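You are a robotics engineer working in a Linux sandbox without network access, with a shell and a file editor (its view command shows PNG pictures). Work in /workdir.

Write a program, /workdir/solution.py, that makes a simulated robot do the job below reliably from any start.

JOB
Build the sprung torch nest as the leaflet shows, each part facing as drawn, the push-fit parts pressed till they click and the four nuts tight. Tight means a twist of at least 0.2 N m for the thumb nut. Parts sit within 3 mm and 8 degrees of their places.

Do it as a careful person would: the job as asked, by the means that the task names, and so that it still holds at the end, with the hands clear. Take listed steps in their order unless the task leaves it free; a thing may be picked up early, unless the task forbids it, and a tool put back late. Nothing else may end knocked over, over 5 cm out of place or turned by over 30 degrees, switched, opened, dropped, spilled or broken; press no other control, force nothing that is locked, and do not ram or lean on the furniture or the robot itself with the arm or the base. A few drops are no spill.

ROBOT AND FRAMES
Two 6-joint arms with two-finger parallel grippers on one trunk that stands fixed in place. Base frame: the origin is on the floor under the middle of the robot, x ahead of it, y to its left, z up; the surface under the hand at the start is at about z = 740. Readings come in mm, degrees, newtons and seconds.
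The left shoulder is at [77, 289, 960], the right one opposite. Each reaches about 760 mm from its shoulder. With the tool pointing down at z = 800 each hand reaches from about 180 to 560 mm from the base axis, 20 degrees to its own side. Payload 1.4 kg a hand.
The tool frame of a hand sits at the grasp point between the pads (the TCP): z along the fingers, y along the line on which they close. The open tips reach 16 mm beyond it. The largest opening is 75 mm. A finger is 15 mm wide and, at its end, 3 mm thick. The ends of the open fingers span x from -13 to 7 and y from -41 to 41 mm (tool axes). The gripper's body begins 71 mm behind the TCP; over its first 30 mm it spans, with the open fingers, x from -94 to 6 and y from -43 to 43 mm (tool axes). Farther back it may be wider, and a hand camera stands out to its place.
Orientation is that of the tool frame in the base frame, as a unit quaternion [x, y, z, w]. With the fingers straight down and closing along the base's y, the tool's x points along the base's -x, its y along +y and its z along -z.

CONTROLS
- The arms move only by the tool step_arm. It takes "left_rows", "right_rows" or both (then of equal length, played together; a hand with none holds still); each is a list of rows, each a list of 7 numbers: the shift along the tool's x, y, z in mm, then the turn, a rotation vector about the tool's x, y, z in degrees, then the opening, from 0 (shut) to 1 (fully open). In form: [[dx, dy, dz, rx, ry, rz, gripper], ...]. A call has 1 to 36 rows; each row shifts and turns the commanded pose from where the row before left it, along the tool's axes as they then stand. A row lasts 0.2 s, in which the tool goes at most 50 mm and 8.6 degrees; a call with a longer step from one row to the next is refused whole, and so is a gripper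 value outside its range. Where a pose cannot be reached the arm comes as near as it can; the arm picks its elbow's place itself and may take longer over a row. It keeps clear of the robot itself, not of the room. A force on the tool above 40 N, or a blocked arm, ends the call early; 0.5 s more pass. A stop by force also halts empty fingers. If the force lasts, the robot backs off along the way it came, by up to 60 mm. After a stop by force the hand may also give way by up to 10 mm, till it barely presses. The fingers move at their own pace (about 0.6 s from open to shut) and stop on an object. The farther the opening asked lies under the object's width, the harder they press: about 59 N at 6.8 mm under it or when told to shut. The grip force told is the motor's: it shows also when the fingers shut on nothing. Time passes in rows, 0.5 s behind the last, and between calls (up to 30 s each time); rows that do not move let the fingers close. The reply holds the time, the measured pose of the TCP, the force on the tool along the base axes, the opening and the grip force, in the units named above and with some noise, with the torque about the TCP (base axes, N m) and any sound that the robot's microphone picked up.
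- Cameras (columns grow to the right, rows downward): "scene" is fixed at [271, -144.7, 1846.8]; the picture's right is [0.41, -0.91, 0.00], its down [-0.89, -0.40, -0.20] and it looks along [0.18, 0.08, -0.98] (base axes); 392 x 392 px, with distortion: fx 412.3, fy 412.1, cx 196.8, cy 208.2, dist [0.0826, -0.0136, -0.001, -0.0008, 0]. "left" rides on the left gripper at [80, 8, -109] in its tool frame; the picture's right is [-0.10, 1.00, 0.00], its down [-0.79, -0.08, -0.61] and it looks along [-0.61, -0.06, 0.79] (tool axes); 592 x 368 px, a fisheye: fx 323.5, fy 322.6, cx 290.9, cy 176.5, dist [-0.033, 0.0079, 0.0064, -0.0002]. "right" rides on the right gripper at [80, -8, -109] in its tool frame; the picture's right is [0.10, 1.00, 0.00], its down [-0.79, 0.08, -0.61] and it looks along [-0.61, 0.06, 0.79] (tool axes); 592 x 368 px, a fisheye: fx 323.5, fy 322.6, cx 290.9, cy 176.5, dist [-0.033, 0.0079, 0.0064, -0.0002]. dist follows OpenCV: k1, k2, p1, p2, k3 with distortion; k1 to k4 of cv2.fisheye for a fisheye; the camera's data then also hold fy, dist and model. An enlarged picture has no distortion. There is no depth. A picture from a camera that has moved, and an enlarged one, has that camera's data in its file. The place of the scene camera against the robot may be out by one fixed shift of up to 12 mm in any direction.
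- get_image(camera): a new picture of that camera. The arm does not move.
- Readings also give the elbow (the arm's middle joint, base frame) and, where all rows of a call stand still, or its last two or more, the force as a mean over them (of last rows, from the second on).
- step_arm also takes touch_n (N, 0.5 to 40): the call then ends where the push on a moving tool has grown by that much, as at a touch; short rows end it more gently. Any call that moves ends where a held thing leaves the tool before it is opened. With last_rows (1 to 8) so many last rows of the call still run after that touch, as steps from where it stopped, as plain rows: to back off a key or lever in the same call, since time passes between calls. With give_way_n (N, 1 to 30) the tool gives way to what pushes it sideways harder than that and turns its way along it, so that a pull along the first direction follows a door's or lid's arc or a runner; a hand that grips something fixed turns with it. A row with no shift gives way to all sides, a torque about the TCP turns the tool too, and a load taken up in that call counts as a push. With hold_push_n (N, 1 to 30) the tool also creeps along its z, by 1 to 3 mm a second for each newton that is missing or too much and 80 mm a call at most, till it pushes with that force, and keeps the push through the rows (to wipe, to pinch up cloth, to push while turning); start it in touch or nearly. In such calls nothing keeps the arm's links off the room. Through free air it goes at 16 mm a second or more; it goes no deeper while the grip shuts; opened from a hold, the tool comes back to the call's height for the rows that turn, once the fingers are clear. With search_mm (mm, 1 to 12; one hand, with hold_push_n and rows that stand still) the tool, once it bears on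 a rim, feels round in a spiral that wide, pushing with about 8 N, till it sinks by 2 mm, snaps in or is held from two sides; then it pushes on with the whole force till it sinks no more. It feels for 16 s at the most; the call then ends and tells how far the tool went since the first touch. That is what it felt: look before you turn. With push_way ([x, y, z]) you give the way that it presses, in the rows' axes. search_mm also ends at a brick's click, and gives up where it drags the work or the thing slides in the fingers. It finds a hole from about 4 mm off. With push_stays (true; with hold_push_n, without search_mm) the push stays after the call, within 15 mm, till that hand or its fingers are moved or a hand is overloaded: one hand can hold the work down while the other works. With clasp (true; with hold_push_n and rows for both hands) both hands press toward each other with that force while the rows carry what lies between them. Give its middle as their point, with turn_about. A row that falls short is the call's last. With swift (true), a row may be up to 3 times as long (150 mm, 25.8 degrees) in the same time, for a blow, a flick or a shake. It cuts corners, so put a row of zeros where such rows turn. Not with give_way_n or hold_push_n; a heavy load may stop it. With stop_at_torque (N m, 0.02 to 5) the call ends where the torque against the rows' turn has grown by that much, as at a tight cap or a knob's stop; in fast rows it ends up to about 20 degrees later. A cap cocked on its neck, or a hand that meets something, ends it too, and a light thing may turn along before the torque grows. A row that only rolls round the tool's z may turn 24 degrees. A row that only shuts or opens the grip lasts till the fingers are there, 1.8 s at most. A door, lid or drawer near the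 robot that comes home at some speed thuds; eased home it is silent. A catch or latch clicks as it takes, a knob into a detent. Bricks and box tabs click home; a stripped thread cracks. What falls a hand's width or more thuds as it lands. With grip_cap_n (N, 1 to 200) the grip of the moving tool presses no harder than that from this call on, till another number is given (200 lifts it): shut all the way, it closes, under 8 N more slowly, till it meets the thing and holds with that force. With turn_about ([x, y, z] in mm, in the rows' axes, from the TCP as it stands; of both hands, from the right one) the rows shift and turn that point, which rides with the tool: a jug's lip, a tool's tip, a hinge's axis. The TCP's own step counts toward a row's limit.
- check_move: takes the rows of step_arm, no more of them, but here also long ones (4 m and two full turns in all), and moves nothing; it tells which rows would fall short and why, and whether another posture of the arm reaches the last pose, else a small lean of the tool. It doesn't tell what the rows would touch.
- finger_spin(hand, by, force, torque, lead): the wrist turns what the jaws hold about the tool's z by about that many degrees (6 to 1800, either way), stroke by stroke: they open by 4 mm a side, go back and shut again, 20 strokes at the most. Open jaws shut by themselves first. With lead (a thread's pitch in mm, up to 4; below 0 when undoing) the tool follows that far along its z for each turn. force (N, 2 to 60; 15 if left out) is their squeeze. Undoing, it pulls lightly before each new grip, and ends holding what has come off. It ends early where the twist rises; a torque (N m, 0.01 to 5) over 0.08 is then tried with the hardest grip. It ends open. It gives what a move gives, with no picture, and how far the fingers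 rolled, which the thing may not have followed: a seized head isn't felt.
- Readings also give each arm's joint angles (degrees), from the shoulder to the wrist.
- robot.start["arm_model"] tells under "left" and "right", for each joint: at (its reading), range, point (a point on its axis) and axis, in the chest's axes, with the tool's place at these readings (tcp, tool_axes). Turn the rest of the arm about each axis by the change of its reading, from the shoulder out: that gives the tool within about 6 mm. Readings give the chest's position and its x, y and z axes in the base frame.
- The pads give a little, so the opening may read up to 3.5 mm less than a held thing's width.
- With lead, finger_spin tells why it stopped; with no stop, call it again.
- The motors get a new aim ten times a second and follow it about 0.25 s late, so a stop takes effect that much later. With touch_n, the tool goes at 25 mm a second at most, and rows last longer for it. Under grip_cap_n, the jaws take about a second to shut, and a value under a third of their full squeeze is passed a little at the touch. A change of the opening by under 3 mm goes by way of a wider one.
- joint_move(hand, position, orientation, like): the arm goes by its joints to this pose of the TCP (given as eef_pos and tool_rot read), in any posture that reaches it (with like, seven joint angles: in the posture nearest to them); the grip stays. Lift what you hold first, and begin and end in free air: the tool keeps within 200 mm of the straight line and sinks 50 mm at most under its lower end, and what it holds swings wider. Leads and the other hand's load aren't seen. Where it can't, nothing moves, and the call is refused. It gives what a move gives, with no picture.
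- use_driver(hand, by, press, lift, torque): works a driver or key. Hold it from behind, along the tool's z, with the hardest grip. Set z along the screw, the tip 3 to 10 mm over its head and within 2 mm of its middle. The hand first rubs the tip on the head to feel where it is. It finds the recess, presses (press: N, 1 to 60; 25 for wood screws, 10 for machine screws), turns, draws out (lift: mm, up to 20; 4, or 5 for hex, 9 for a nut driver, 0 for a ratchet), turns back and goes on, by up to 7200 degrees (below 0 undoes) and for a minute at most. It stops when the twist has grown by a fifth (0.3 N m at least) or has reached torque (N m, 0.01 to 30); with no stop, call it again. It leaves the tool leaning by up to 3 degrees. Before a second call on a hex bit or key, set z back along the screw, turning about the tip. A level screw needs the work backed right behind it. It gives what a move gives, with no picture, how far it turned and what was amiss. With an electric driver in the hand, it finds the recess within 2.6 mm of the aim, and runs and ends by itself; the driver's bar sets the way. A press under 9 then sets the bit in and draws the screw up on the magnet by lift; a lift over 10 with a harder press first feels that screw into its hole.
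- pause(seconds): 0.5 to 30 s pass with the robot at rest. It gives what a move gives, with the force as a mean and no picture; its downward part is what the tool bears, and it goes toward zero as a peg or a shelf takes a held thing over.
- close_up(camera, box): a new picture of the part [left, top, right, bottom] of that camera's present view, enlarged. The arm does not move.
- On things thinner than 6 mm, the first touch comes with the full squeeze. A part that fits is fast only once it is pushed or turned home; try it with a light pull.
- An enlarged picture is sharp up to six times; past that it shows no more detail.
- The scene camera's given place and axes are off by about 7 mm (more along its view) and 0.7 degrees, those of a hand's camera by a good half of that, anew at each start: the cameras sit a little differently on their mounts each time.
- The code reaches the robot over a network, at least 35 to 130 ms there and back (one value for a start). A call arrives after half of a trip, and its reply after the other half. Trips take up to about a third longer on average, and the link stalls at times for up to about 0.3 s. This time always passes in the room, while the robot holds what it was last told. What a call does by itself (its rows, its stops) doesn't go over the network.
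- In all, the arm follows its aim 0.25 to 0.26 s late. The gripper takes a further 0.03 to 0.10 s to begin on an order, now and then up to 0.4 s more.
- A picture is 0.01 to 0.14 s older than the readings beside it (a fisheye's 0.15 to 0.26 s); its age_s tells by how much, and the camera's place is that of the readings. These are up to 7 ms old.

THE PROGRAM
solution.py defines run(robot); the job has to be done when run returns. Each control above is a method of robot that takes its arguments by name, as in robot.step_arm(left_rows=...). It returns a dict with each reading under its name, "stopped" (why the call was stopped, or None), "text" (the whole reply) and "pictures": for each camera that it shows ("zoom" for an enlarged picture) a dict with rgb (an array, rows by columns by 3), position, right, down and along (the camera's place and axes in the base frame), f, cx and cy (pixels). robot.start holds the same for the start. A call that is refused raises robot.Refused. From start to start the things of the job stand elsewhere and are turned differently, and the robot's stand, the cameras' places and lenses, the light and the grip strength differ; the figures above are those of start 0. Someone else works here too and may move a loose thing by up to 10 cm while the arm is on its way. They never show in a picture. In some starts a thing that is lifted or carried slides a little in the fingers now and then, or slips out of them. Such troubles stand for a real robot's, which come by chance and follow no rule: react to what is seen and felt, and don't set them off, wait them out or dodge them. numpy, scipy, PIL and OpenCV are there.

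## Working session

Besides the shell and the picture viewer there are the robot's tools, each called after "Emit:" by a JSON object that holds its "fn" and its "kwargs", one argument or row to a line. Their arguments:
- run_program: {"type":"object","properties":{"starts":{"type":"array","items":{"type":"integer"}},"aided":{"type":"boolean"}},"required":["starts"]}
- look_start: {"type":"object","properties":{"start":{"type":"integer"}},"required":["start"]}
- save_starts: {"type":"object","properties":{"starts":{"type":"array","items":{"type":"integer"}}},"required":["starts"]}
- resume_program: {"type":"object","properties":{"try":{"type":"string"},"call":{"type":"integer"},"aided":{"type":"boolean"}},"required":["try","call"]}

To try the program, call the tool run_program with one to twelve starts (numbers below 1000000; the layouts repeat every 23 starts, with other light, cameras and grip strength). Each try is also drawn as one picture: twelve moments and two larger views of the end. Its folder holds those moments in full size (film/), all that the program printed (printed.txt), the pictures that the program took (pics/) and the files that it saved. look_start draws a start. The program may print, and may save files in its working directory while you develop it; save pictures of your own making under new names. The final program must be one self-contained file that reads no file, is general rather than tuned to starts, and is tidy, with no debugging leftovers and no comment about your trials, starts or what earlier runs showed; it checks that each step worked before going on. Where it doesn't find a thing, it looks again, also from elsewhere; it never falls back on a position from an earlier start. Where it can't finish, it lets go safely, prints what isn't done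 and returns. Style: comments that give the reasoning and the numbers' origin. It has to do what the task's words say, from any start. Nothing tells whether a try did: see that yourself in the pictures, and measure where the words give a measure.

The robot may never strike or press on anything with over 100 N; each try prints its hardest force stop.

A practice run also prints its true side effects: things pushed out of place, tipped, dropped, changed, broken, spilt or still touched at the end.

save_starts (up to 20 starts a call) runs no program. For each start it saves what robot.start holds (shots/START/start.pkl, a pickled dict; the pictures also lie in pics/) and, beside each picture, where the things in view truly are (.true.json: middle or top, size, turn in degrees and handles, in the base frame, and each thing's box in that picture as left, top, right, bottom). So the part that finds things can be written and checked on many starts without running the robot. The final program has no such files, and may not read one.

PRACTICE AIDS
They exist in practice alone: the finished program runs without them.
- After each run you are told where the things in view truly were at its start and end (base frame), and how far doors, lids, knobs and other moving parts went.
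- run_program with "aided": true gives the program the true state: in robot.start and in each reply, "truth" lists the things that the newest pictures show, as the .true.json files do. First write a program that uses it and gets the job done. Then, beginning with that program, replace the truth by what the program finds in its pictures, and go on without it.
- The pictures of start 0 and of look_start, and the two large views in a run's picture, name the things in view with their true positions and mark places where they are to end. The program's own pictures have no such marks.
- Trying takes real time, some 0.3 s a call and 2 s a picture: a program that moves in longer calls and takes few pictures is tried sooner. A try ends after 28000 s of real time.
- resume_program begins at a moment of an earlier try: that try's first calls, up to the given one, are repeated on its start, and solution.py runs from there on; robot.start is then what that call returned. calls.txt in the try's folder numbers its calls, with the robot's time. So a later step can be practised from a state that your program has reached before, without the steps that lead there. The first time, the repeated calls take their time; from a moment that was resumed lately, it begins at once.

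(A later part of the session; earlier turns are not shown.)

```bash
cd /workdir; cut -c1-220 runs/051_start14/out.txt | head -90; ls runs/051_start14 runs/051_start14/dbg | head -80
```

```text
[0 0s r1 c2]   way limit switch [712.   0.] 12.1 0 limit switch 0
[24 40s r7 c5]   facing 0.88 0.64 0.24
[24 40s r7 c5] locate limit switch [0.53 0.65 0.54 0.55 0.85 0.88 0.45 0.46] [ 8.93 -3.34  1.17] z 1.2 yaw -63 lean 1.1
[24 40s r8 c6] drag limit switch left [-22.51  44.65  -0.  ] [-22.  89.  17.  18.  -3. -91.] tilt 60
[28 54s r17 c7]   facing 0.82 0.61 0.45
[28 54s r17 c7] locate limit switch [0.76 0.76 0.76 0.82 0.59] [ 5.34 -7.6  -3.  ] z -1.8 yaw -61 lean 0.8
[31 59s r23 c8]   facing 0.86 0.52 0.79
[31 59s r23 c8] locate limit switch [0.67 0.86 0.29] [16.57 -6.2  -2.34] z -4.2 yaw -59 lean 0.2
[33 67s r28 c8]   hooked [ -1.2  10.3 -20.    0.   -0.1   0.1] [-22.  92.  11.  21.  -3. -91.]
[38 80s r42 c11]   facing 0.82 0.6 0.22
[38 80s r42 c11] locate limit switch [0.58 0.82 0.49 0.4  0.43 0.46 0.56 0.4 ] [  0.66 -14.29   1.45] z -2.7 yaw -59 lean 0.9
[38 80s r43 c13] drag limit switch left [-20.62  34.28  -0.  ] [-24.  88.  20.  17. -13. -97.] tilt 60
[41 93s r54 c14]   facing 0.9 0.65 0.47
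[41 93s r54 c14] locate limit switch [0.71 0.77 0.9 ] [ 2.9  -3.71  1.31] z -1.4 yaw -59 lean 0.6
[44 96s r58 c14]   facing 0.96 0.41 1.02
[44 96s r58 c14] locate limit switch [0.96] [ 4.77 -2.43 -0.72] z -2.1 yaw -59 lean 0.3
[46 102s r63 c15]   hooked [-1.2  1.3 -2.4  0.5  0.2 -0. ] [-24.  93.  10.  22. -13. -97.]
[51 117s r79 c18]   facing 0.87 0.64 0.23
[51 117s r79 c18] locate limit switch [0.59 0.87 0.47 0.34 0.5  0.39 0.39 0.44] [  1.   -13.32   0.81] z -1.3 yaw -60 lean 0.7
[51 117s r82 c20] leg limit switch left [ 325. -100.] (709,27) h-60 t56 q[-17  91 -14  45  33  28] (319,-84) h-70 t56 q[-51  39 115 -24  14  11]
[53 126s r89 c22]   facing 0.77 0.55 0.45
[53 126s r89 c22] locate limit switch [0.77 0.76 0.77 0.77 0.49] [ 1.32 -2.79  0.08] z -1.2 yaw -59 lean 0.3
[53 126s r90 c22] drag limit switch left [-17.95  30.05  -0.  ] [-23.  87.  17.  26. -12. -98.] tilt 55
[56 136s r98 c24]   facing 0.84 0.56 0.73
[56 136s r98 c24] locate limit switch [0.67 0.84 0.68] [ 3.63 -1.01 -0.05] z -1.3 yaw -60 lean 0.8
[59 140s r103 c25]   facing 0.91 0.78 0.86
[59 140s r103 c25] locate limit switch [0.8  0.91 0.81] [ 7.99 -3.37 -0.7 ] z -2.0 yaw -60 lean 0.4
[61 146s r108 c25]   hooked [-2.7  9.7 -6.6 -0.5 -0.1  0.1] [-23.  90.  12.  28. -12. -98.]
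[66 159s r122 c28]   facing 0.91 0.62 0.29
[66 159s r122 c28] locate limit switch [0.6  0.59 0.91 0.91 0.4  0.3  0.42 0.32] [ 10.58 -17.69   7.87] z 5.9 yaw -54 lean 0.6
[66 159s r123 c29] drag limit switch left [-20.51  28.36  -0.  ] [-23.  85.  23.  17. -12. -97.] tilt 60
[69 171s r132 c30]   facing 0.8 0.5 0.59
[69 171s r132 c30] locate limit switch [0.68 0.79 0.8 ] [-6.38  0.7  -7.03] z -1.1 yaw -55 lean 0.8
[72 176s r137 c31]   facing 0.87 0.58 0.88
[72 176s r137 c31] locate limit switch [0.75 0.75 0.87] [-1.75  0.03 -0.47] z -1.6 yaw -54 lean 0.5
[74 181s r141 c31]   hooked [ 1.   0.8 -0.2 -0.1  0.1  0.2] [-23.  83.  29.  12. -12. -97.]
[79 195s r157 c36]   facing 0.85 0.57 0.29
[79 195s r157 c36] locate limit switch [0.85 0.44 0.38 0.44 0.42 0.5  0.33 0.43] [-1.95 -2.11 -0.06] z -1.7 yaw -57 lean 0.6
[79 195s r160 c39] leg limit switch left [325. -75.] (691,46) h-57 t54 q[-16  91  -3  47  31  27] (317,-61) h-60 t54 q[-52  35 121 -25   5   4]
[81 205s r168 c39]   facing 0.82 0.53 0.58
[81 205s r168 c39] locate limit switch [0.82] [ 1.55 -0.29  1.26] z -0.4 yaw -56 lean 0.2
[85 211s r174 c40] in hand limit switch 0.77 [ 4.7 -0.2 -0.7 -0.3  0.8 -0.3]
[85 211s r174 c40]   at grasp [ 0.5  2.2 -4.6  0.  -0.1  0.1] [ 2.24 -4.    2.37]
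[88 214s r177 c40] in hand limit switch 0.75 [-0.   0.3 -0.5 -0.3  0.4 -0.2]
[88 214s r177 c40]   at grasp [ 6.4 -0.7  1.7 -0.2 -0.2 -0.1] [-0.68 -2.32 -6.16]
[91 216s r180 c40] in hand limit switch 0.77 [-0.3 -0.5  0.2 -0.3  0.3 -0.2]
[91 216s r180 c40]   at grasp [ 9.2 -1.7  2.2  0.  -0.3 -0.1] [-1.71 -3.54 -8.71]
[94 219s r184 c41] in hand limit switch 0.75 [ 0.8  0.9  0.4 -0.2 -0.3 -0.2]
[94 219s r184 c41]   at grasp [-2.3  1.6  0.3 -0.8 -2.   0.6] [1.77 1.94 2.  ]
[97 222s r188 c41] in hand limit switch 0.76 [-0.2 -0.2 -0.4 -0.2 -0.2 -0.3]
[97 222s r188 c41]   at grasp [-2.4  1.4  0.3 -0.6 -2.   0.7] [1.51 1.98 2.05]
[100 225s r191 c41] in hand limit switch 0.74 [-0.3 -0.3  0.2 -0.2 -0.1 -0.1]
[100 225s r191 c41]   at grasp [-2.3  1.1  0.5 -0.6 -1.8  0.7] [1.3  2.03 1.89]
[103 228s r195 c42] in hand limit switch 0.74 [-0.2 -0.1  0.  -0.2 -0.2 -0.2]
[103 228s r196 c42]   at grasp [-2.6  1.2  0.6 -0.6 -2.   0.7] [1.39 2.28 2.1 ]
Trouble with the limit switch: the fingers do not come to the limit switch
Traceback (most recent call last):
  File "solution.py", line 5, in run
    try: job.install(SWITCH,SWITCH.seats[0])
         ~~~~~~~~~~~^^^^^^^^^^^^^^^^^^^^^^^^
  File "/workdir/dev/../src/80_work.py", line 414, in install
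    self.carry(mover, None)
    ~~~~~~~~~~^^^^^^^^^^^^^
  File "/workdir/dev/../src/80_work.py", line 393, in carry
    self.pick(thing, leg)
    ~~~~~~~~~^^^^^^^^^^^^
  File "/workdir/dev/../src/80_work.py", line 255, in pick
    self.close_in(thing, leg)
    ~~~~~~~~~~~~~^^^^^^^^^^^^
  File "/workdir/dev/../src/80_work.py", line 251, in close_in
    raise Trouble(f"the fingers do not come to the {thing.kind.name}")
core.Trouble: the fingers do not come to the limit switch
[105 230s r198 c42] [('limit switch', [682.0, 38.0, 755.0], -57.0, 0)]
runs/051_start14:
calls.txt
dbg
film.png
out.txt
printed.txt
solution.py
texts.txt

runs/051_start14/dbg:
0024_locate.jpg
0024_locate.pkl
0028_locate.jpg
0028_locate.pkl
0031_locate.jpg
0031_locate.pkl
0038_locate.jpg
0038_locate.pkl
0041_locate.jpg
0041_locate.pkl
0044_locate.jpg
0044_locate.pkl
0051_locate.jpg
0051_locate.pkl
0053_locate.jpg
0053_locate.pkl
0056_locate.jpg
0056_locate.pkl
0059_locate.jpg
0059_locate.pkl
0066_locate.jpg
0066_locate.pkl
0069_locate.jpg
0069_locate.pkl
0072_locate.jpg
0072_locate.pkl
0079_locate.jpg
0079_locate.pkl
0081_locate.jpg
0081_locate.pkl
0085_hand.jpg
0085_hand.pkl
0088_hand.jpg
0088_hand.pkl
0091_hand.jpg
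0091_hand.pkl
0094_hand.jpg
0094_hand.pkl
0097_hand.jpg
0097_hand.pkl
0100_hand.jpg
0100_hand.pkl
0103_hand.jpg
0103_hand.pkl
```

```bash
cd /workdir; cat src/70_see.py
```

```text
# ---------------------------------------------------------------- finding things

def likeness(hues, hue):
    """How well colours match a part's, 0 to 1. A colour is given against the bench's as the
    logarithms of red over green, of blue over green, and of green."""
    red, blue, bright = np.moveaxis(hues, -1, 0)
    if hue is None:                     # white: 0.06 redder than the mint bench, and no darker
        return np.clip((red - 0.02) / 0.025, 0, 1) * np.clip((bright + 0.25) / 0.2, 0, 1) * (red < 0.2) * (blue > -0.08)
    off = np.abs(wrap(np.degrees(np.arctan2(blue, red)) - hue))
    band = 7 if -90 < hue < -60 else 14         # brass and yellow lie only 10 degrees apart
    return np.clip((np.hypot(red, blue) - 0.12) / 0.15, 0, 1) * np.clip(2 - 2 * off / band, 0, 1)


def bareness(hues):
    return np.clip((0.05 - hues[..., 0]) / 0.02, 0, 1) * (np.hypot(hues[..., 0], hues[..., 1]) < 0.1)


def log_colours(view):
    L = np.log(view.rgb + 8)
    return np.dstack([L[..., 0] - L[..., 1], L[..., 2] - L[..., 1], L[..., 1]])


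class Shot:
    """A hand camera's whole picture, with the posture in which it was taken."""

    def __init__(self, arm, pic):
        self.arm, self.q, self.view = arm, arm.q.copy(), View(pic)
        self.fingers = gripper_shape(arm.width), inv(arm.mount())
        self.veil = np.where(self.view.silhouette(*self.fingers, 5), 0, 1e4).astype(np.float32)     # how far each pixel can see

    def camera(self, x=None):
        return self.arm.tool(self.q, x) @ self.arm.mount(x)

    def read(self, P, image):
        """An image's values where these points of the room show, and which of them do show."""
        Y = apply(inv(self.camera()), P)
        u = self.view.pixel(Y)
        shown = self.view.inside(u) & (Y[..., 2] > 20) & (View.sample(self.veil, u) > np.linalg.norm(Y, axis=-1))
        return View.sample(image, u), shown

    def shows(self, shape, T):
        """The share of a thing's edges that lie in the picture and not behind the hand."""
        return self.read(apply(T, shape.edges[::20, :3]), self.view.rgb)[1].mean()

    def hues(self):
        """Colours against the bench's, which fills most of the space in front of the robot.
        Brightness is taken against the bench nearby, as lamps and shadows vary it."""
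        hues = log_colours(self.view)
        values, shown = self.read(plane(300, 700, -300, 300, 12, 0), hues)
        hues -= np.median(values[shown], 0)
        bare = ((np.hypot(hues[..., 0], hues[..., 1]) < 0.05) & (hues[..., 2] > -0.5)).astype(np.float32)
        hues[..., 2] -= cv2.GaussianBlur(hues[..., 2] * bare, (0, 0), 15) / (cv2.GaussianBlur(bare, (0, 0), 15) + 0.01)
        return hues

    def search(self, shape, T, span, cover=(), scales=(1,), best=2):
        """The best fit of a large thing that may be far from T."""
        fits, cover = [], [self.fingers] + [(s, inv(self.camera()) @ W) for s, W in cover]
        for scale in scales:
            start = inv(self.camera()) @ T
            start[:3, 3] *= scale
            fits += [refine([self.view], shape, S, [30, 30, 30, 6, 6, 6], cover, 8) for S in slide(self.view, shape, start, span, cover, best)]
        return max(fits, key=lambda f: f.share)


def plane(x0, x1, y0, y1, step, height):
    X, Y = np.meshgrid(np.arange(x0, x1, step), np.arange(y0, y1, step), indexing="ij")
    return np.stack([X, Y, np.full(X.shape, TABLE + height)], -1)


class Map:
    """The bench from above as a set of pictures shows it, as far as the arms reach."""
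    CELL = 4.0
    AREA = (200, 840, -540, 440, CELL)

    def __init__(self, shots):
        self.shots, self.grid = shots, plane(*self.AREA, 0)
        self.hues, self.layers = [s.hues() for s in shots], {}

    def hide(self, shape, T):
        """What lies behind a large thing is unknown, not absent."""
        for shot in self.shots:
            S = inv(shot.camera()) @ T
            nearest = np.linalg.norm(apply(S, np.vstack(shape.skins)), axis=1).min()
            np.minimum(shot.veil, nearest, out=shot.veil, where=shot.view.silhouette(shape, S, 2))
        self.layers = {}

    def layer(self, height, measure):
        """The mean of a measure of colour over the pictures that show each cell; near ones count more."""
        if height not in self.layers:
            P = self.grid + UP * height
            reads = [s.read(P, hues) for s, hues in zip(self.shots, self.hues)]
            self.layers[height] = [(values, shown * 300 ** 2 / ((P - s.camera()[:3, 3]) ** 2).sum(-1))
                                   for s, (values, shown) in zip(self.shots, reads)]
        seen = self.layers[height]
        return (sum(measure(values) * w for values, w in seen) / (sum(w for _, w in seen) + 0.15)).astype(np.float32)

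    def mean_over(self, layer, inside):
        """The layer's mean over the region inside(x, y) round each cell."""
        k = np.arange(-38, 39) * self.CELL
        region = inside(*np.meshgrid(k, k, indexing="ij")).astype(np.float32)
        return cv2.filter2D(layer, -1, region / region.sum(), borderType=cv2.BORDER_CONSTANT)

    @staticmethod
    def peaks(score, apart, most):
        tops = np.argwhere(score >= cv2.dilate(score, np.ones((apart, apart))))
        return sorted(map(tuple, tops), key=lambda k: -score[k])[:most]

    def slabs(self, most):
        """Likely poses of the base and the plate: dark oblongs with bright bench round them."""
        dark = self.layer(8, lambda hues: np.clip(-(hues[..., 2] + 0.35) / 0.15, -1, 1))
        yaws, scores = np.arange(0, 180, 6), []
        for yaw in np.radians(yaws):
            def out(x, y):
                return np.maximum(np.abs(x * math.cos(yaw) + y * math.sin(yaw)) - 105, np.abs(y * math.cos(yaw) - x * math.sin(yaw)) - 50)
            scores.append(self.mean_over(dark, lambda x, y: out(x, y) < 0) - self.mean_over(dark, lambda x, y: np.abs(out(x, y) - 24) < 12))
        scores = np.array(scores)
        return [pose(self.grid[k], yaw=yaws[scores[(slice(None), *k)].argmax()]) for k in self.peaks(scores.max(0), 19, most)]

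    def candidates(self, kind):
        """Likely places of a small part, best first: its colour stands there at all its heights,
        has bare bench round it and has the part's outline."""
        r, white = min(kind.radius, np.nanmin(kind.widths) / 2 + 2), kind.hue is None
        inner = r - 7 if kind is RING else 0
        heights = {TUBE: (12, 22, 45, 70), BUSH: (12,), SWITCH: (6, 12)}.get(kind, [z for z in (6, 12, 22) if z < kind.height])
        layers = [self.layer(z, lambda hues: likeness(hues, kind.hue)) for z in heights]
        score = np.min([self.mean_over(m, lambda x, y: (np.hypot(x, y) >= inner) & (np.hypot(x, y) <= r)) for m in layers], 0)

        def round_about(layer, way=0, wide=180):
            return self.mean_over(layer, lambda x, y: (np.abs(np.hypot(x, y) - kind.radius - 13) < 6)
                                  & (np.abs(wrap(np.degrees(np.arctan2(y, x)) - way)) <= wide))
        # A wall or a neighbour may fill a quarter of the surroundings.
        alike = np.sort([round_about(layers[0], way, 23) for way in range(0, 360, 45)], 0)[:6].mean(0)
        bare = round_about(self.layer(6, bareness)) / (round_about(self.layer(6, lambda hues: 1)) + 0.01)
        score = (score - alike * (1.5 if kind is BUSH else 0.5)) * np.clip((bare - 0.15) / 0.3, 0, 1)
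        # The look-alikes (another kit's caps and washers, the walls, the leaflet) match by a little less than this.
        least = {RED: 0.68, BLUE: 0.68, RING: 0.6, TUBE: 0.52, BUSH: 0.61}.get(kind, 0.3)
        found = [((self.edge_match if white else self.colour_match)(kind, pose(self.grid[k])), k)
                 for k in self.peaks(score, 1 + 2 * int(kind.radius / 3), len(kind.seats) + 4 + 7 * white) if score[k] > (0.3 if white else 0.18)]
        log(kind.name, [(round(float(m), 2), round(float(score[k]), 2), self.grid[k][:2]) for m, k in found])  #D
        return [pose(self.grid[k]) for match, k in sorted(found, key=lambda c: -c[0] ** 2 * score[c[1]]) if match > least]

    def showing(self, kind, T):
        """The pictures in which a part at T would show, nearest first, each with its pose, its pixels and the hidden ones."""
        for shot, hues in sorted(zip(self.shots, self.hues), key=lambda pair: norm((pair[0].camera() - T)[:3, 3])):
            S = inv(shot.camera()) @ T
            mask, hidden = shot.view.silhouette(kind.shape, S), shot.veil < norm(apply(S, UP * kind.height / 2))
            if mask.sum() >= 60 and (mask & hidden).sum() < 0.25 * mask.sum():
                yield shot, hues, S, mask, hidden

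    def edge_match(self, kind, T):
        """The share of a white part's edges that the best two pictures show; its colour is also the walls'."""
        shares = []
        for shot, _, S, _, _ in itertools.islice((s for s in self.showing(kind, T) if s[0].shows(kind.shape, T) > 0.6), 4):
            near = slide(shot.view, kind.shape, S, 8, [shot.fingers])[0]
            shares.append(refine([shot.view], kind.shape, near, [8, 8, 2, 1, 1, 0.1], [shot.fingers], 2, S).share)
        return float(np.mean(sorted(shares + [0.35])[-2:]))

    def colour_match(self, kind, T):
        """The intersection over the union of a part's outline with its colour, in the best three pictures."""
        scores = []
        for shot, hues, _, mask, hidden in self.showing(kind, T):
            x, y, w, h = cv2.boundingRect(mask.astype(np.uint8))
            window = np.s_[max(0, y - 7):y + h + 7, max(0, x - 7):x + w + 7]
            colour = ((likeness(hues[window], kind.hue) > 0.4) & ~hidden[window]).astype(np.float32)
            common = cv2.matchTemplate(colour, mask[y:y + h, x:x + w].astype(np.float32), cv2.TM_CCORR).max()
            scores.append(common / (mask.sum() + colour.sum() - common))
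        return float(np.mean(sorted(scores)[-3:])) if scores else 0.3


class Eyes:
    # Viewpoints for the left hand (place, heading, tilt), mirrored for the right. They stay 190 mm over
    # the bench and no farther out than the shoulders, as nothing is known yet of walls or tall things.
    TOUR = [((300, 240, 950), 0, 3), ((480, 240, 965), 0, 15), ((430, 170, 930), -45, 25), ((490, 60, 965), -15, 22), ((330, 50, 950), -15, 8)]
    DETOUR = [((275, 110, 930), -15, -8), ((400, 130, 930), 45, 8), ((510, 150, 930), 25, 20), ((515, 240, 930), -15, 14),
              ((420, 270, 935), -30, 0), ((330, 250, 930), -70, 0)]

    def __init__(self, robot, arms, bench, go):
        self.robot, self.arms, self.bench, self.belief, self.go = robot, arms, bench, bench.belief, go
        self.lens = {arm: View(robot.start["pictures"][arm.side]) for arm in arms}

    def shot(self, arm):
        return Shot(arm, arm.listen(self.robot.get_image(camera=arm.side))["pictures"][arm.side])

    def zoom(self, arm, P, margin):
        """An enlarged picture of these points of the room; 100 pixels give the most detail there is."""
        lens = self.lens[arm]
        u = lens.pixel(apply(inv(arm.camera()), P))
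        side = int(np.clip(np.ptp(u, axis=0).max() + 2 * margin, 100, lens.size[1]))
        left, top = np.clip((u.min(0) + u.max(0) - side) / 2, 0, lens.size - side).astype(int).tolist()
        return View(arm.listen(self.robot.close_up(camera=arm.side, box=[left, top, left + side, top + side]))["pictures"]["zoom"])

    def cover(self, arm, skip=None, held=None, grip=None):
        """What may stand in front of a thing, in the camera's frame."""
        C = inv(arm.camera())
        others = [(shape, C @ T) for shape, T in self.bench.standing(held) if shape is not skip[0] or norm((T - skip[1])[:3, 3]) > 10]
        others = [(shape, T) for shape, T in others if norm(T[:3, 3]) < norm((C @ skip[1])[:3, 3]) + 130]
        return others + [(gripper_shape(arm.width), inv(arm.mount()))] + ([(held.kind.shape, inv(arm.mount()) @ grip)] if held else [])

    def tour(self, views):
        shots = []
        for arm, side in zip(self.arms, (1, -1)):
            for (x, y, z), heading, tilt in views:
                self.go(arm, pose((x, side * y, z), attitude(side * heading, tilt)), arm.FULL)
                shots.append(self.shot(arm))
        return shots

    def survey(self):
        """Calibrates both arms and finds the kit."""
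        for arm in self.arms:
            view, fingers, T = self.lens[arm], gripper_shape(arm.width), inv(arm.mount())
            fits = [refine([view], fingers, S, [5, 5, 5, 0.3, 0.3, 0.3], (), 8, T) for S in slide(view, fingers, T, 35, (), 4)]
            self.belief.learn(lambda x: inv(arm.mount(x)), max(fits, key=lambda f: f.share))
        shots = self.tour(self.TOUR)
        if not self.calibrate(shots):
            shots += self.tour(self.DETOUR)
            if not self.calibrate(shots):
                raise Trouble("the nest base is not to be seen")
        self.find_front(shots)
        if not self.take_stock(shots):
            self.take_stock(shots + self.tour(self.DETOUR))

    def survey_again(self, near=None):
        """Finds the nest and the loose parts anew, after something was not where it had been, near this point."""
        shots = []
        for arm, T in [] if near is None else self.bench.viewpoints(near)[:3]:
            self.go(arm, T, arm.FULL)
            shots.append(self.shot(arm))
        shots += self.tour(self.TOUR)
        self.find_nest(shots)
        known = [t for t in self.bench.things if not t.fitted]
        self.bench.things[:] = [t for t in self.bench.things if t.fitted]
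        if not self.take_stock(shots, known):
            self.take_stock(shots + self.tour(self.DETOUR))

    def find_nest(self, shots):
        """Looks for the nest where it was, then up to 110 mm round about."""
        shape, W = self.bench.nest, self.belief.base()
        shots = sorted(shots, key=lambda s: -s.shows(shape, W))[:2]
        for moves in [(0, 0, 0)], itertools.product((-75, 0, 75), (-75, 0, 75), (-15, 0, 15)):
            fits = []
            for x, y, yaw in moves:
                B = W @ pose((x, y, 0), yaw=yaw)
                cover = [(t.kind.shape, B @ t.T) for t in self.bench.things if t.fitted and t not in self.bench.members]
                fits += [(shot, shot.search(shape, B, 45, cover, best=1)) for shot in shots]
            shot, fit = max(fits, key=lambda f: f[1].share * f[0].shows(shape, f[0].camera() @ f[1].T))
            B = shot.camera() @ fit.T
            log('nest', round(fit.share, 2), mmdeg(inv(W) @ B))  #D
            # The plate hides many of the base's edges, so a poorer match counts if it lies where the nest was.
            if fit.share > min(0.5, 0.3 + 0.01 * norm((B - W)[:3, 3])):
                self.belief.put_base(B, (5, 5, 0.03))
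                return

    def learn_base(self, shot, fit, gate=40.0):
        return self.belief.learn(lambda x: inv(shot.camera(x)) @ self.belief.base(x), fit, gate)

    def calibrate(self, shots):
        """The base is a known shape on a level bench: each picture of it tells how that arm errs."""
< truncated lines 258-264 >
...  #D
        if min(fit.share for _, fit in starts) < 0.6:           # the plate matches the base's edges by 0.45
            return False
        self.belief.put_base(starts[0][0].camera() @ starts[0][1].T, Belief.LOOSE)
        for first, fit in starts:
            if abs(wrap(yaw_of(first.camera() @ fit.T) - yaw_of(self.belief.base()))) > 90:
                fit = first.search(BASE, first.camera() @ fit.T @ pose(yaw=180), 4, best=1)
            own, before = [s for s in shots if s.arm is first.arm], (self.belief.x.copy(), self.belief.P.copy())
            # A middling match may have stuck to the wrong edges. If better ones contradict it, the best of them leads instead.
            first, rival = max(self.learn_from(first, fit, own), key=lambda pair: pair[1].share, default=(first, fit))
            if rival.share > fit.share:
                self.belief.x, self.belief.P = before
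                self.learn_from(first, rival, own)
        return True

    def learn_from(self, first, fit, shots):
        """Takes in one fit of the base, then those of the other pictures. Gives the ones that don't agree."""
        rejected = []
        self.learn_base(first, fit)
        for shot in sorted((s for s in shots if s is not first), key=lambda s: -s.shows(BASE, self.belief.base())):
            self.belief.fade(shot.arm, math.inf)
            if shot.shows(BASE, self.belief.base()) > 0.6:
                fit = shot.search(BASE, self.belief.base(), 25)
                if fit.share > 0.55 and not self.learn_base(shot, fit):
                    rejected.append((shot, fit))
                log('  base', shot.arm.side, round(fit.share, 2), round(self.belief.surprise))  #D
        self.belief.fade(first.arm, math.inf)
        return rejected

    def find_front(self, shots):
        """The front is the long side with the white label in its middle."""
        scores = []
        for B in (self.belief.base(), self.belief.base() @ pose(yaw=180)):
            ratios = []
            for shot in shots:
                eye = apply(inv(B), shot.camera()[:3, 3]) - [0, -52, 8]
                values, shown = shot.read(apply(B, [(x, -52, z) for x in np.linspace(-80, 80, 41) for z in (5, 8, 11)]), shot.view.tint[..., 0].copy())
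                if -eye[1] > 0.25 * norm(eye) and shown.mean() > 0.9:
                    values = values.reshape(41, 3).max(1)
                    ratios.append(np.median(values[15:26]) / np.median(np.r_[values[:8], values[-8:]]))
            scores.append(max(ratios) if ratios else 1.4)       # a side not seen may well be the one
        log('front', scores)  #D
        if scores[1] > scores[0]:
            self.belief.x[50] += math.pi

    def find_plate(self, chart):
        fits = []
        for T in chart.slabs(3):
            if norm(T[:3, 3] - self.belief.base()[:3, 3]) > 80:
                for shot in sorted(chart.shots, key=lambda s: -s.shows(PLATE.shape, T) / norm(s.camera()[:3, 3] - T[:3, 3]) ** 0.5)[:2]:
                    fits += [(shot, shot.search(PLATE.shape, T @ pose(yaw=a), 12, best=1)) for a in (0, 180)]
        shot, fit = max(fits, key=lambda f: f[1].share, default=(None, Fit(None)))
        if fit.share < 0.45:
            return []
        W = shot.camera() @ fit.T
        return [pose((*W[:2, 3], TABLE), yaw=yaw_of(W) + (0 if big_boss_side(shot.view, fit.T) > 0 else 180))]

    def take_stock(self, shots, known=()):
        """Enters the parts that these pictures show and that aren't listed yet. Those known from
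        before stay where they were unless the pictures show enough others. True if none is missing."""
        chart, things = Map(shots), self.bench.things
        for shape, T in self.bench.standing():
            chart.hide(shape, T)
        for kind in (PLATE, TUBE, RING, SENSOR, SWITCH, BUFFER, RED, BLUE, NUT, BUSH):      # large ones hide small ones
            missing = len(kind.seats) - sum(t.kind is kind for t in things)
            found = [Thing(kind, T) for T in ([] if not missing else self.find_plate(chart) if kind is PLATE else chart.candidates(kind))]
            for thing in found + [t for t in known if t.kind is kind]:
                T = thing.T
                if missing and (self.bench.gaps(T[None, :3, 3] + UP * 12)[0] > 8 or T[2, 3] > TABLE + 10):
                    things.append(thing)
                    thing.looked_at |= kind is PLATE
                    missing -= 1
                    if kind.radius > 19:
                        chart.hide(kind.shape, T)
        self.bench.fence_in()
        self.bench.sorted_out = False
        log('stock', [(t.kind.name, t.T[:2, 3]) for t in things])  #D
        return len(things) == sum(len(kind.seats) for kind in LEAFLET)

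    def locate(self, arm, thing):
        """Measures a loose thing that the hand hovers over. False if it isn't where it should be."""
        kind, C = thing.kind, arm.camera()
        prior, cover = inv(C) @ thing.T, self.cover(arm, (kind.shape, thing.T))
        if kind is PLATE:
            view = self.shot(arm).view
        else:
            view = self.zoom(arm, apply(thing.T, np.vstack(kind.shape.skins)), 38)
        span = 34 * view.focal[0] / View.BARE
        slack, fits = [15, 15, 3, 1, 1, 10 if kind in (SWITCH, SENSOR, PLATE) else 0.1], []
        yaws = range(0, 360, 15) if kind in (SWITCH, SENSOR) and not thing.looked_at else (0,)
        for scales in (1,), (0.95, 1.05), (0.9, 1.1):       # from a new posture, the distance may be out by a tenth
            turned = [pose(scale * prior[:3, 3], prior[:3, :3]) @ pose(yaw=yaw) for yaw in yaws for scale in scales]
            starts = sorted(((*slide(view, kind.shape, T, span, cover[-1:], 1, True, 18)[0], T) for T in turned), key=lambda s: -s[1])
            fits += [refine([view], kind.shape, S, slack, cover, 4, pose(prior[:3, 3], T[:3, :3])) for S, _, T in starts[:8]]
            fit = max(fits, key=lambda f: f.share)
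            if fit.share > 0.8:
                break
        lead = 0
        if kind in (SWITCH, SENSOR):    # their cases look alike from both ends; the roller or the connector decides
            turned = refine([view], kind.shape, fit.T @ pose(yaw=180), slack, cover, 2)
            lead = fit.share - turned.share + thing.lead * thing.looked_at
            lead += lamp(view, fit.T) - lamp(view, turned.T) if kind is SENSOR else 0
            log('  facing', round(fit.share, 2), round(turned.share, 2), round(lead, 2))  #D
            fit = fit if lead > 0 else turned
        W = C @ fit.T
        log('locate', kind.name, np.array([f.share for f in fits]), W[:3, 3] - thing.T[:3, 3], 'z', round(W[2, 3] - TABLE, 1), 'yaw', round(yaw_of(W)), 'lean', round(lean_of(W), 1))  #D
        show('locate', view, [(kind.shape, fit.T, cover)], dict(kind=kind.name, C=C, prior=prior, T=fit.T, width=arm.width, mount=arm.mount()))  #D
        # A neighbour of another size fits only above or below the bench.
        if fit.share < 0.4 or abs(W[2, 3] - thing.T[2, 3]) > 8 or lean_of(W) > 5:
            return False
        thing.T = pose(W[:3, 3], yaw=yaw_of(W) if kind in (SWITCH, SENSOR, PLATE) else yaw_of(thing.T))
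        thing.looked_at, thing.lead = True, abs(lead)
        return True

    def inspect(self, thing):
        """Measures a loose thing from high above, where the tube's slot shows whichever way it faces. False if it isn't found."""
        kind, votes, edges = thing.kind, np.zeros(360), thing.kind.shape.edges[:, :3]
        for arm, T in self.bench.viewpoints(thing.T[:3, 3] + UP * 0.55 * kind.height)[:4]:
            self.go(arm, T, arm.FULL)
            thing.looked_at = False
            if not self.locate(arm, thing):
                continue
            if kind is not TUBE:
                return True
            view, prior = self.zoom(arm, apply(thing.T, edges[edges[:, 2] > 100]), 10), inv(arm.camera()) @ thing.T
            fits = [refine([view], kind.shape, S, [5, 5, 5, 1, 1, 0.1], (), 1.5) for S in [prior] + slide(view, kind.shape, prior, 24, (), 2)]
            votes += np.roll(notches(view, max(fits, key=lambda f: f.share).T), round(yaw_of(thing.T)))
            best = votes.argmax()
            rival = np.roll(votes, -best)[12:-12].max()
            log('slot', best, round(votes[best], 1), round(rival, 1))  #D
            if votes[best] > 4 + 2.5 * rival:
                thing.T = pose(thing.T[:3, 3], yaw=best)
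                return True
        return False

    def in_hand(self, arm, thing, grip, views=None, touching=False):
        """Where the held thing sits in the tool's frame; it may have slid between the pads."""
        kind, M = thing.kind, inv(arm.mount())
        views = views or [self.shot(arm).view if kind is PLATE else self.zoom(arm, apply(arm.tool() @ grip, np.vstack(kind.shape.skins)), 12)]
        cover, prior = [(gripper_shape(arm.width), M)], M @ grip
        if kind is PLATE:
            fit = find_near(views[-1], kind.shape, prior, [10, 10, 10, 4, 4, 4], cover)
        else:
            fits = []
            for slid in np.arange(0, kind.height / 3, 6):       # the longer the part, the farther it can slide along the fingers
                starts = [middle := shifted(prior, slid * M[:3, 2])]
                for scale in (0.97, 1, 1.03):
                    starts += slide(views[0], kind.shape, pose(scale * middle[:3, 3], prior[:3, :3]), 9 * views[0].focal[0] / View.BARE, cover, 2, steps=14)
                # The part stood upright when it was grasped, which tells its lean better than a grazing view does.
                # Only the tube is long enough to show the lean that comes with a slide.
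                lean, reach = (3, 5) if slid and kind is TUBE else (0.5, 2)
                fits += [refine(views, kind.shape, S, [3, 3, 3, lean, lean, 0.5], cover, reach, middle) for S in starts]
                fit = max(fits, key=lambda f: f.share - 0.012 * min(10, norm((f.T - prior)[:3, 3])))
                if fit.share > 0.62:
                    break
            # A socket's edges spoil the measure of distance, so the old one stands unless the part has slid.
            if touching and norm(np.cross(unit(prior[:3, 3]), fit.T[:3, 3])) < 1.2:
                fit.T[:3, 3] *= norm(prior[:3, 3]) / norm(fit.T[:3, 3])
        log('in hand', kind.name, round(fit.share, 2), mmdeg(inv(grip) @ inv(M) @ fit.T))  #D
        show('hand', views[0], [(kind.shape, fit.T, cover)], dict(kind=kind.name, C=arm.camera(), prior=M @ grip, T=fit.T, width=arm.width, mount=arm.mount()))  #D
        return inv(M) @ fit.T if fit.share > 0.35 else None

    def sight(self, arm, spot, held=None, grip=None, touching=False):
        """Measures the nest from where the hand is, with a close look at these points of it.
        Gives the pictures and the held thing's pose in the tool's frame."""
        arm.rest()
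        shot, W, shape = self.shot(arm), self.belief.base(), self.bench.nest
        P = apply(W, spot)
        if held and held.kind is not PLATE:
            skin = np.vstack(held.kind.shape.skins)
            P = np.vstack([P, apply(arm.tool() @ grip, skin[skin[:, 2] < 40])])
        views = [self.zoom(arm, P, 12), shot.view]
        if held:
            grip = self.in_hand(arm, held, grip, views if held.kind.radius > 19 else views[:1], touching)
            if grip is None:
                raise Missing(f"the {held.kind.name} is not as it was between the fingers")
        cover, prior = self.cover(arm, (shape, W), held, grip), inv(arm.camera()) @ W
        fit = find_near(shot.view, shape, prior, [6, 6, 4, 1.5, 1.5, 1.5], cover)
        fit = max((refine(views, shape, fit.T, [6, 6, 4, 1.5, 1.5, 1.5], cover, reach, prior) for reach in (1.2, 3)), key=lambda f: f.share)
        log('sight', round(fit.share, 2), mmdeg(inv(prior) @ fit.T))  #D
        show('sight', views[1], [(shape, fit.T, cover)], dict(T=fit.T)); show('sightz', views[0], [(shape, fit.T, cover)])  #D
        # Dark edges on dark leave a true match as low as 0.35; a false one that good lies farther off.
        if fit.share < 0.3 + 0.01 * norm((fit.T - prior)[:3, 3]):
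            raise Missing("the nest is not where it was")
        self.belief.loosen(0.3, 0.1)
        self.learn_base(shot, fit, math.inf)
        log('  surprise', round(self.belief.surprise), mmdeg(inv(inv(arm.camera()) @ self.belief.base()) @ fit.T))  #D
        return views, grip

    def examine(self, arm, thing):
        """How far a fitted part is from where it should be, as a pose in its own frame; None if it isn't there."""
        kind = thing.kind
        views, _ = self.sight(arm, apply(thing.T, np.vstack(kind.shape.skins)))
        views = views if kind.radius > 19 else views[:1]
        prior, cover = inv(arm.camera()) @ self.bench.where(thing), self.cover(arm, (kind.shape, self.bench.where(thing)))
        fits = []
        for aside in (1.5 if kind is PLATE else 0.4, 2.0):      # at first the post or socket is trusted to centre it
            for z in (0, -2, 2, 4, 6.5):
                S = prior @ pose(UP * z)
                S = slide(views[0], kind.shape, S, 6 * views[0].focal[0] / View.BARE, cover, steps=14)[0] if aside == 2 else S
                fits.append(refine(views, kind.shape, S, [aside, aside, 4, 1, 1, 0.1 if kind.round else 1.5], cover, 2.5, prior))
            fit = max(fits, key=lambda f: f.share)
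            if fit.share > 0.6:
                break
        log('examine', kind.name, round(fit.share, 2), mmdeg(inv(prior) @ fit.T))  #D
        show('examine', views[0], [(kind.shape, fit.T, cover)], dict(kind=kind.name, C=arm.camera(), prior=prior, T=fit.T, width=arm.width, mount=arm.mount()))  #D
        return inv(prior) @ fit.T if fit.share > 0.4 else None


def big_boss_side(view, T):
    """Positive if the plate's wider boss is at +x of its pose T: only it is bright 19.5 mm from its middle."""
    a = np.linspace(0, 2 * math.pi, 24, endpoint=False)
    ring = np.c_[19.5 * np.cos(a), 19.5 * np.sin(a), np.full(24, 16.5)]
    right, left = (View.sample(view.tint, view.pixel(apply(T, ring + [x, 0, 0])))[:, 0] for x in (52, -52))
    return np.percentile(right, 30) - np.percentile(left, 30)


def lamp(view, T):
    """How red the sensor's yellow top is where its pose T puts the lamp, beside the connector's end."""
    rgb = View.sample(view.rgb, view.pixel(apply(T, plane(-11.5, -6, -17.5, -12, 0.5, 17.2 - TABLE))))
    return np.percentile((rgb[..., 0] - rgb[..., 1]) / (rgb[..., 0] + rgb[..., 1] + 16), 90)


def notches(view, T):
    """For each whole degree of the tube's turn from its pose T, how well the rim shows the slot there:
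    the rim's even colour breaks off and comes back 35 degrees on."""
    a = np.radians(np.arange(360))
    rim = np.mean([View.sample(view.tint, view.pixel(apply(T, np.c_[r * np.sin(a), -r * np.cos(a), np.full(360, TUBE_TOP)])))
                   for r in (18.8, 19.3, 19.8)], 0)
    step = np.linalg.norm(np.roll(rim, -2, 0) - np.roll(rim, 2, 0), axis=1)
    return np.sqrt(np.roll(step, 17) * np.roll(step, -17))
```

```bash
cd /workdir; cat dev/mont.py; python3 - <<'E'
import cv2,numpy as np
ims=[cv2.resize(cv2.imread('runs/051_start14/dbg/%04d_locate.jpg'%k),(400,400)) for k in (24,28,31,38,41,44,56,59)]
cv2.imwrite('v/a.png',np.vstack([np.hstack(ims[:4]),np.hstack(ims[4:])]))
E
```

```text
import sys, cv2, numpy as np
def mont(files, out, cols=3, scale=1.0, label=True):
    ims=[]
    for f in files:
        im=cv2.imread(f) if isinstance(f,str) else f
        if scale!=1: im=cv2.resize(im,None,fx=scale,fy=scale,interpolation=cv2.INTER_CUBIC if scale>1 else cv2.INTER_AREA)
        if label and isinstance(f,str): cv2.putText(im,f.split('/')[-1][:-4],(3,12),0,0.4,(0,0,255),1)
        ims.append(im)
    h=max(i.shape[0] for i in ims); w=max(i.shape[1] for i in ims)
    rows=(len(ims)+cols-1)//cols
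    M=np.zeros((rows*h,cols*w,3),np.uint8)
    for k,im in enumerate(ims):
        M[k//cols*h:k//cols*h+im.shape[0],k%cols*w:k%cols*w+im.shape[1]]=im
    cv2.imwrite(out,M)
if __name__=='__main__':
    mont(sys.argv[4:],sys.argv[1],int(sys.argv[2]),float(sys.argv[3]))
```

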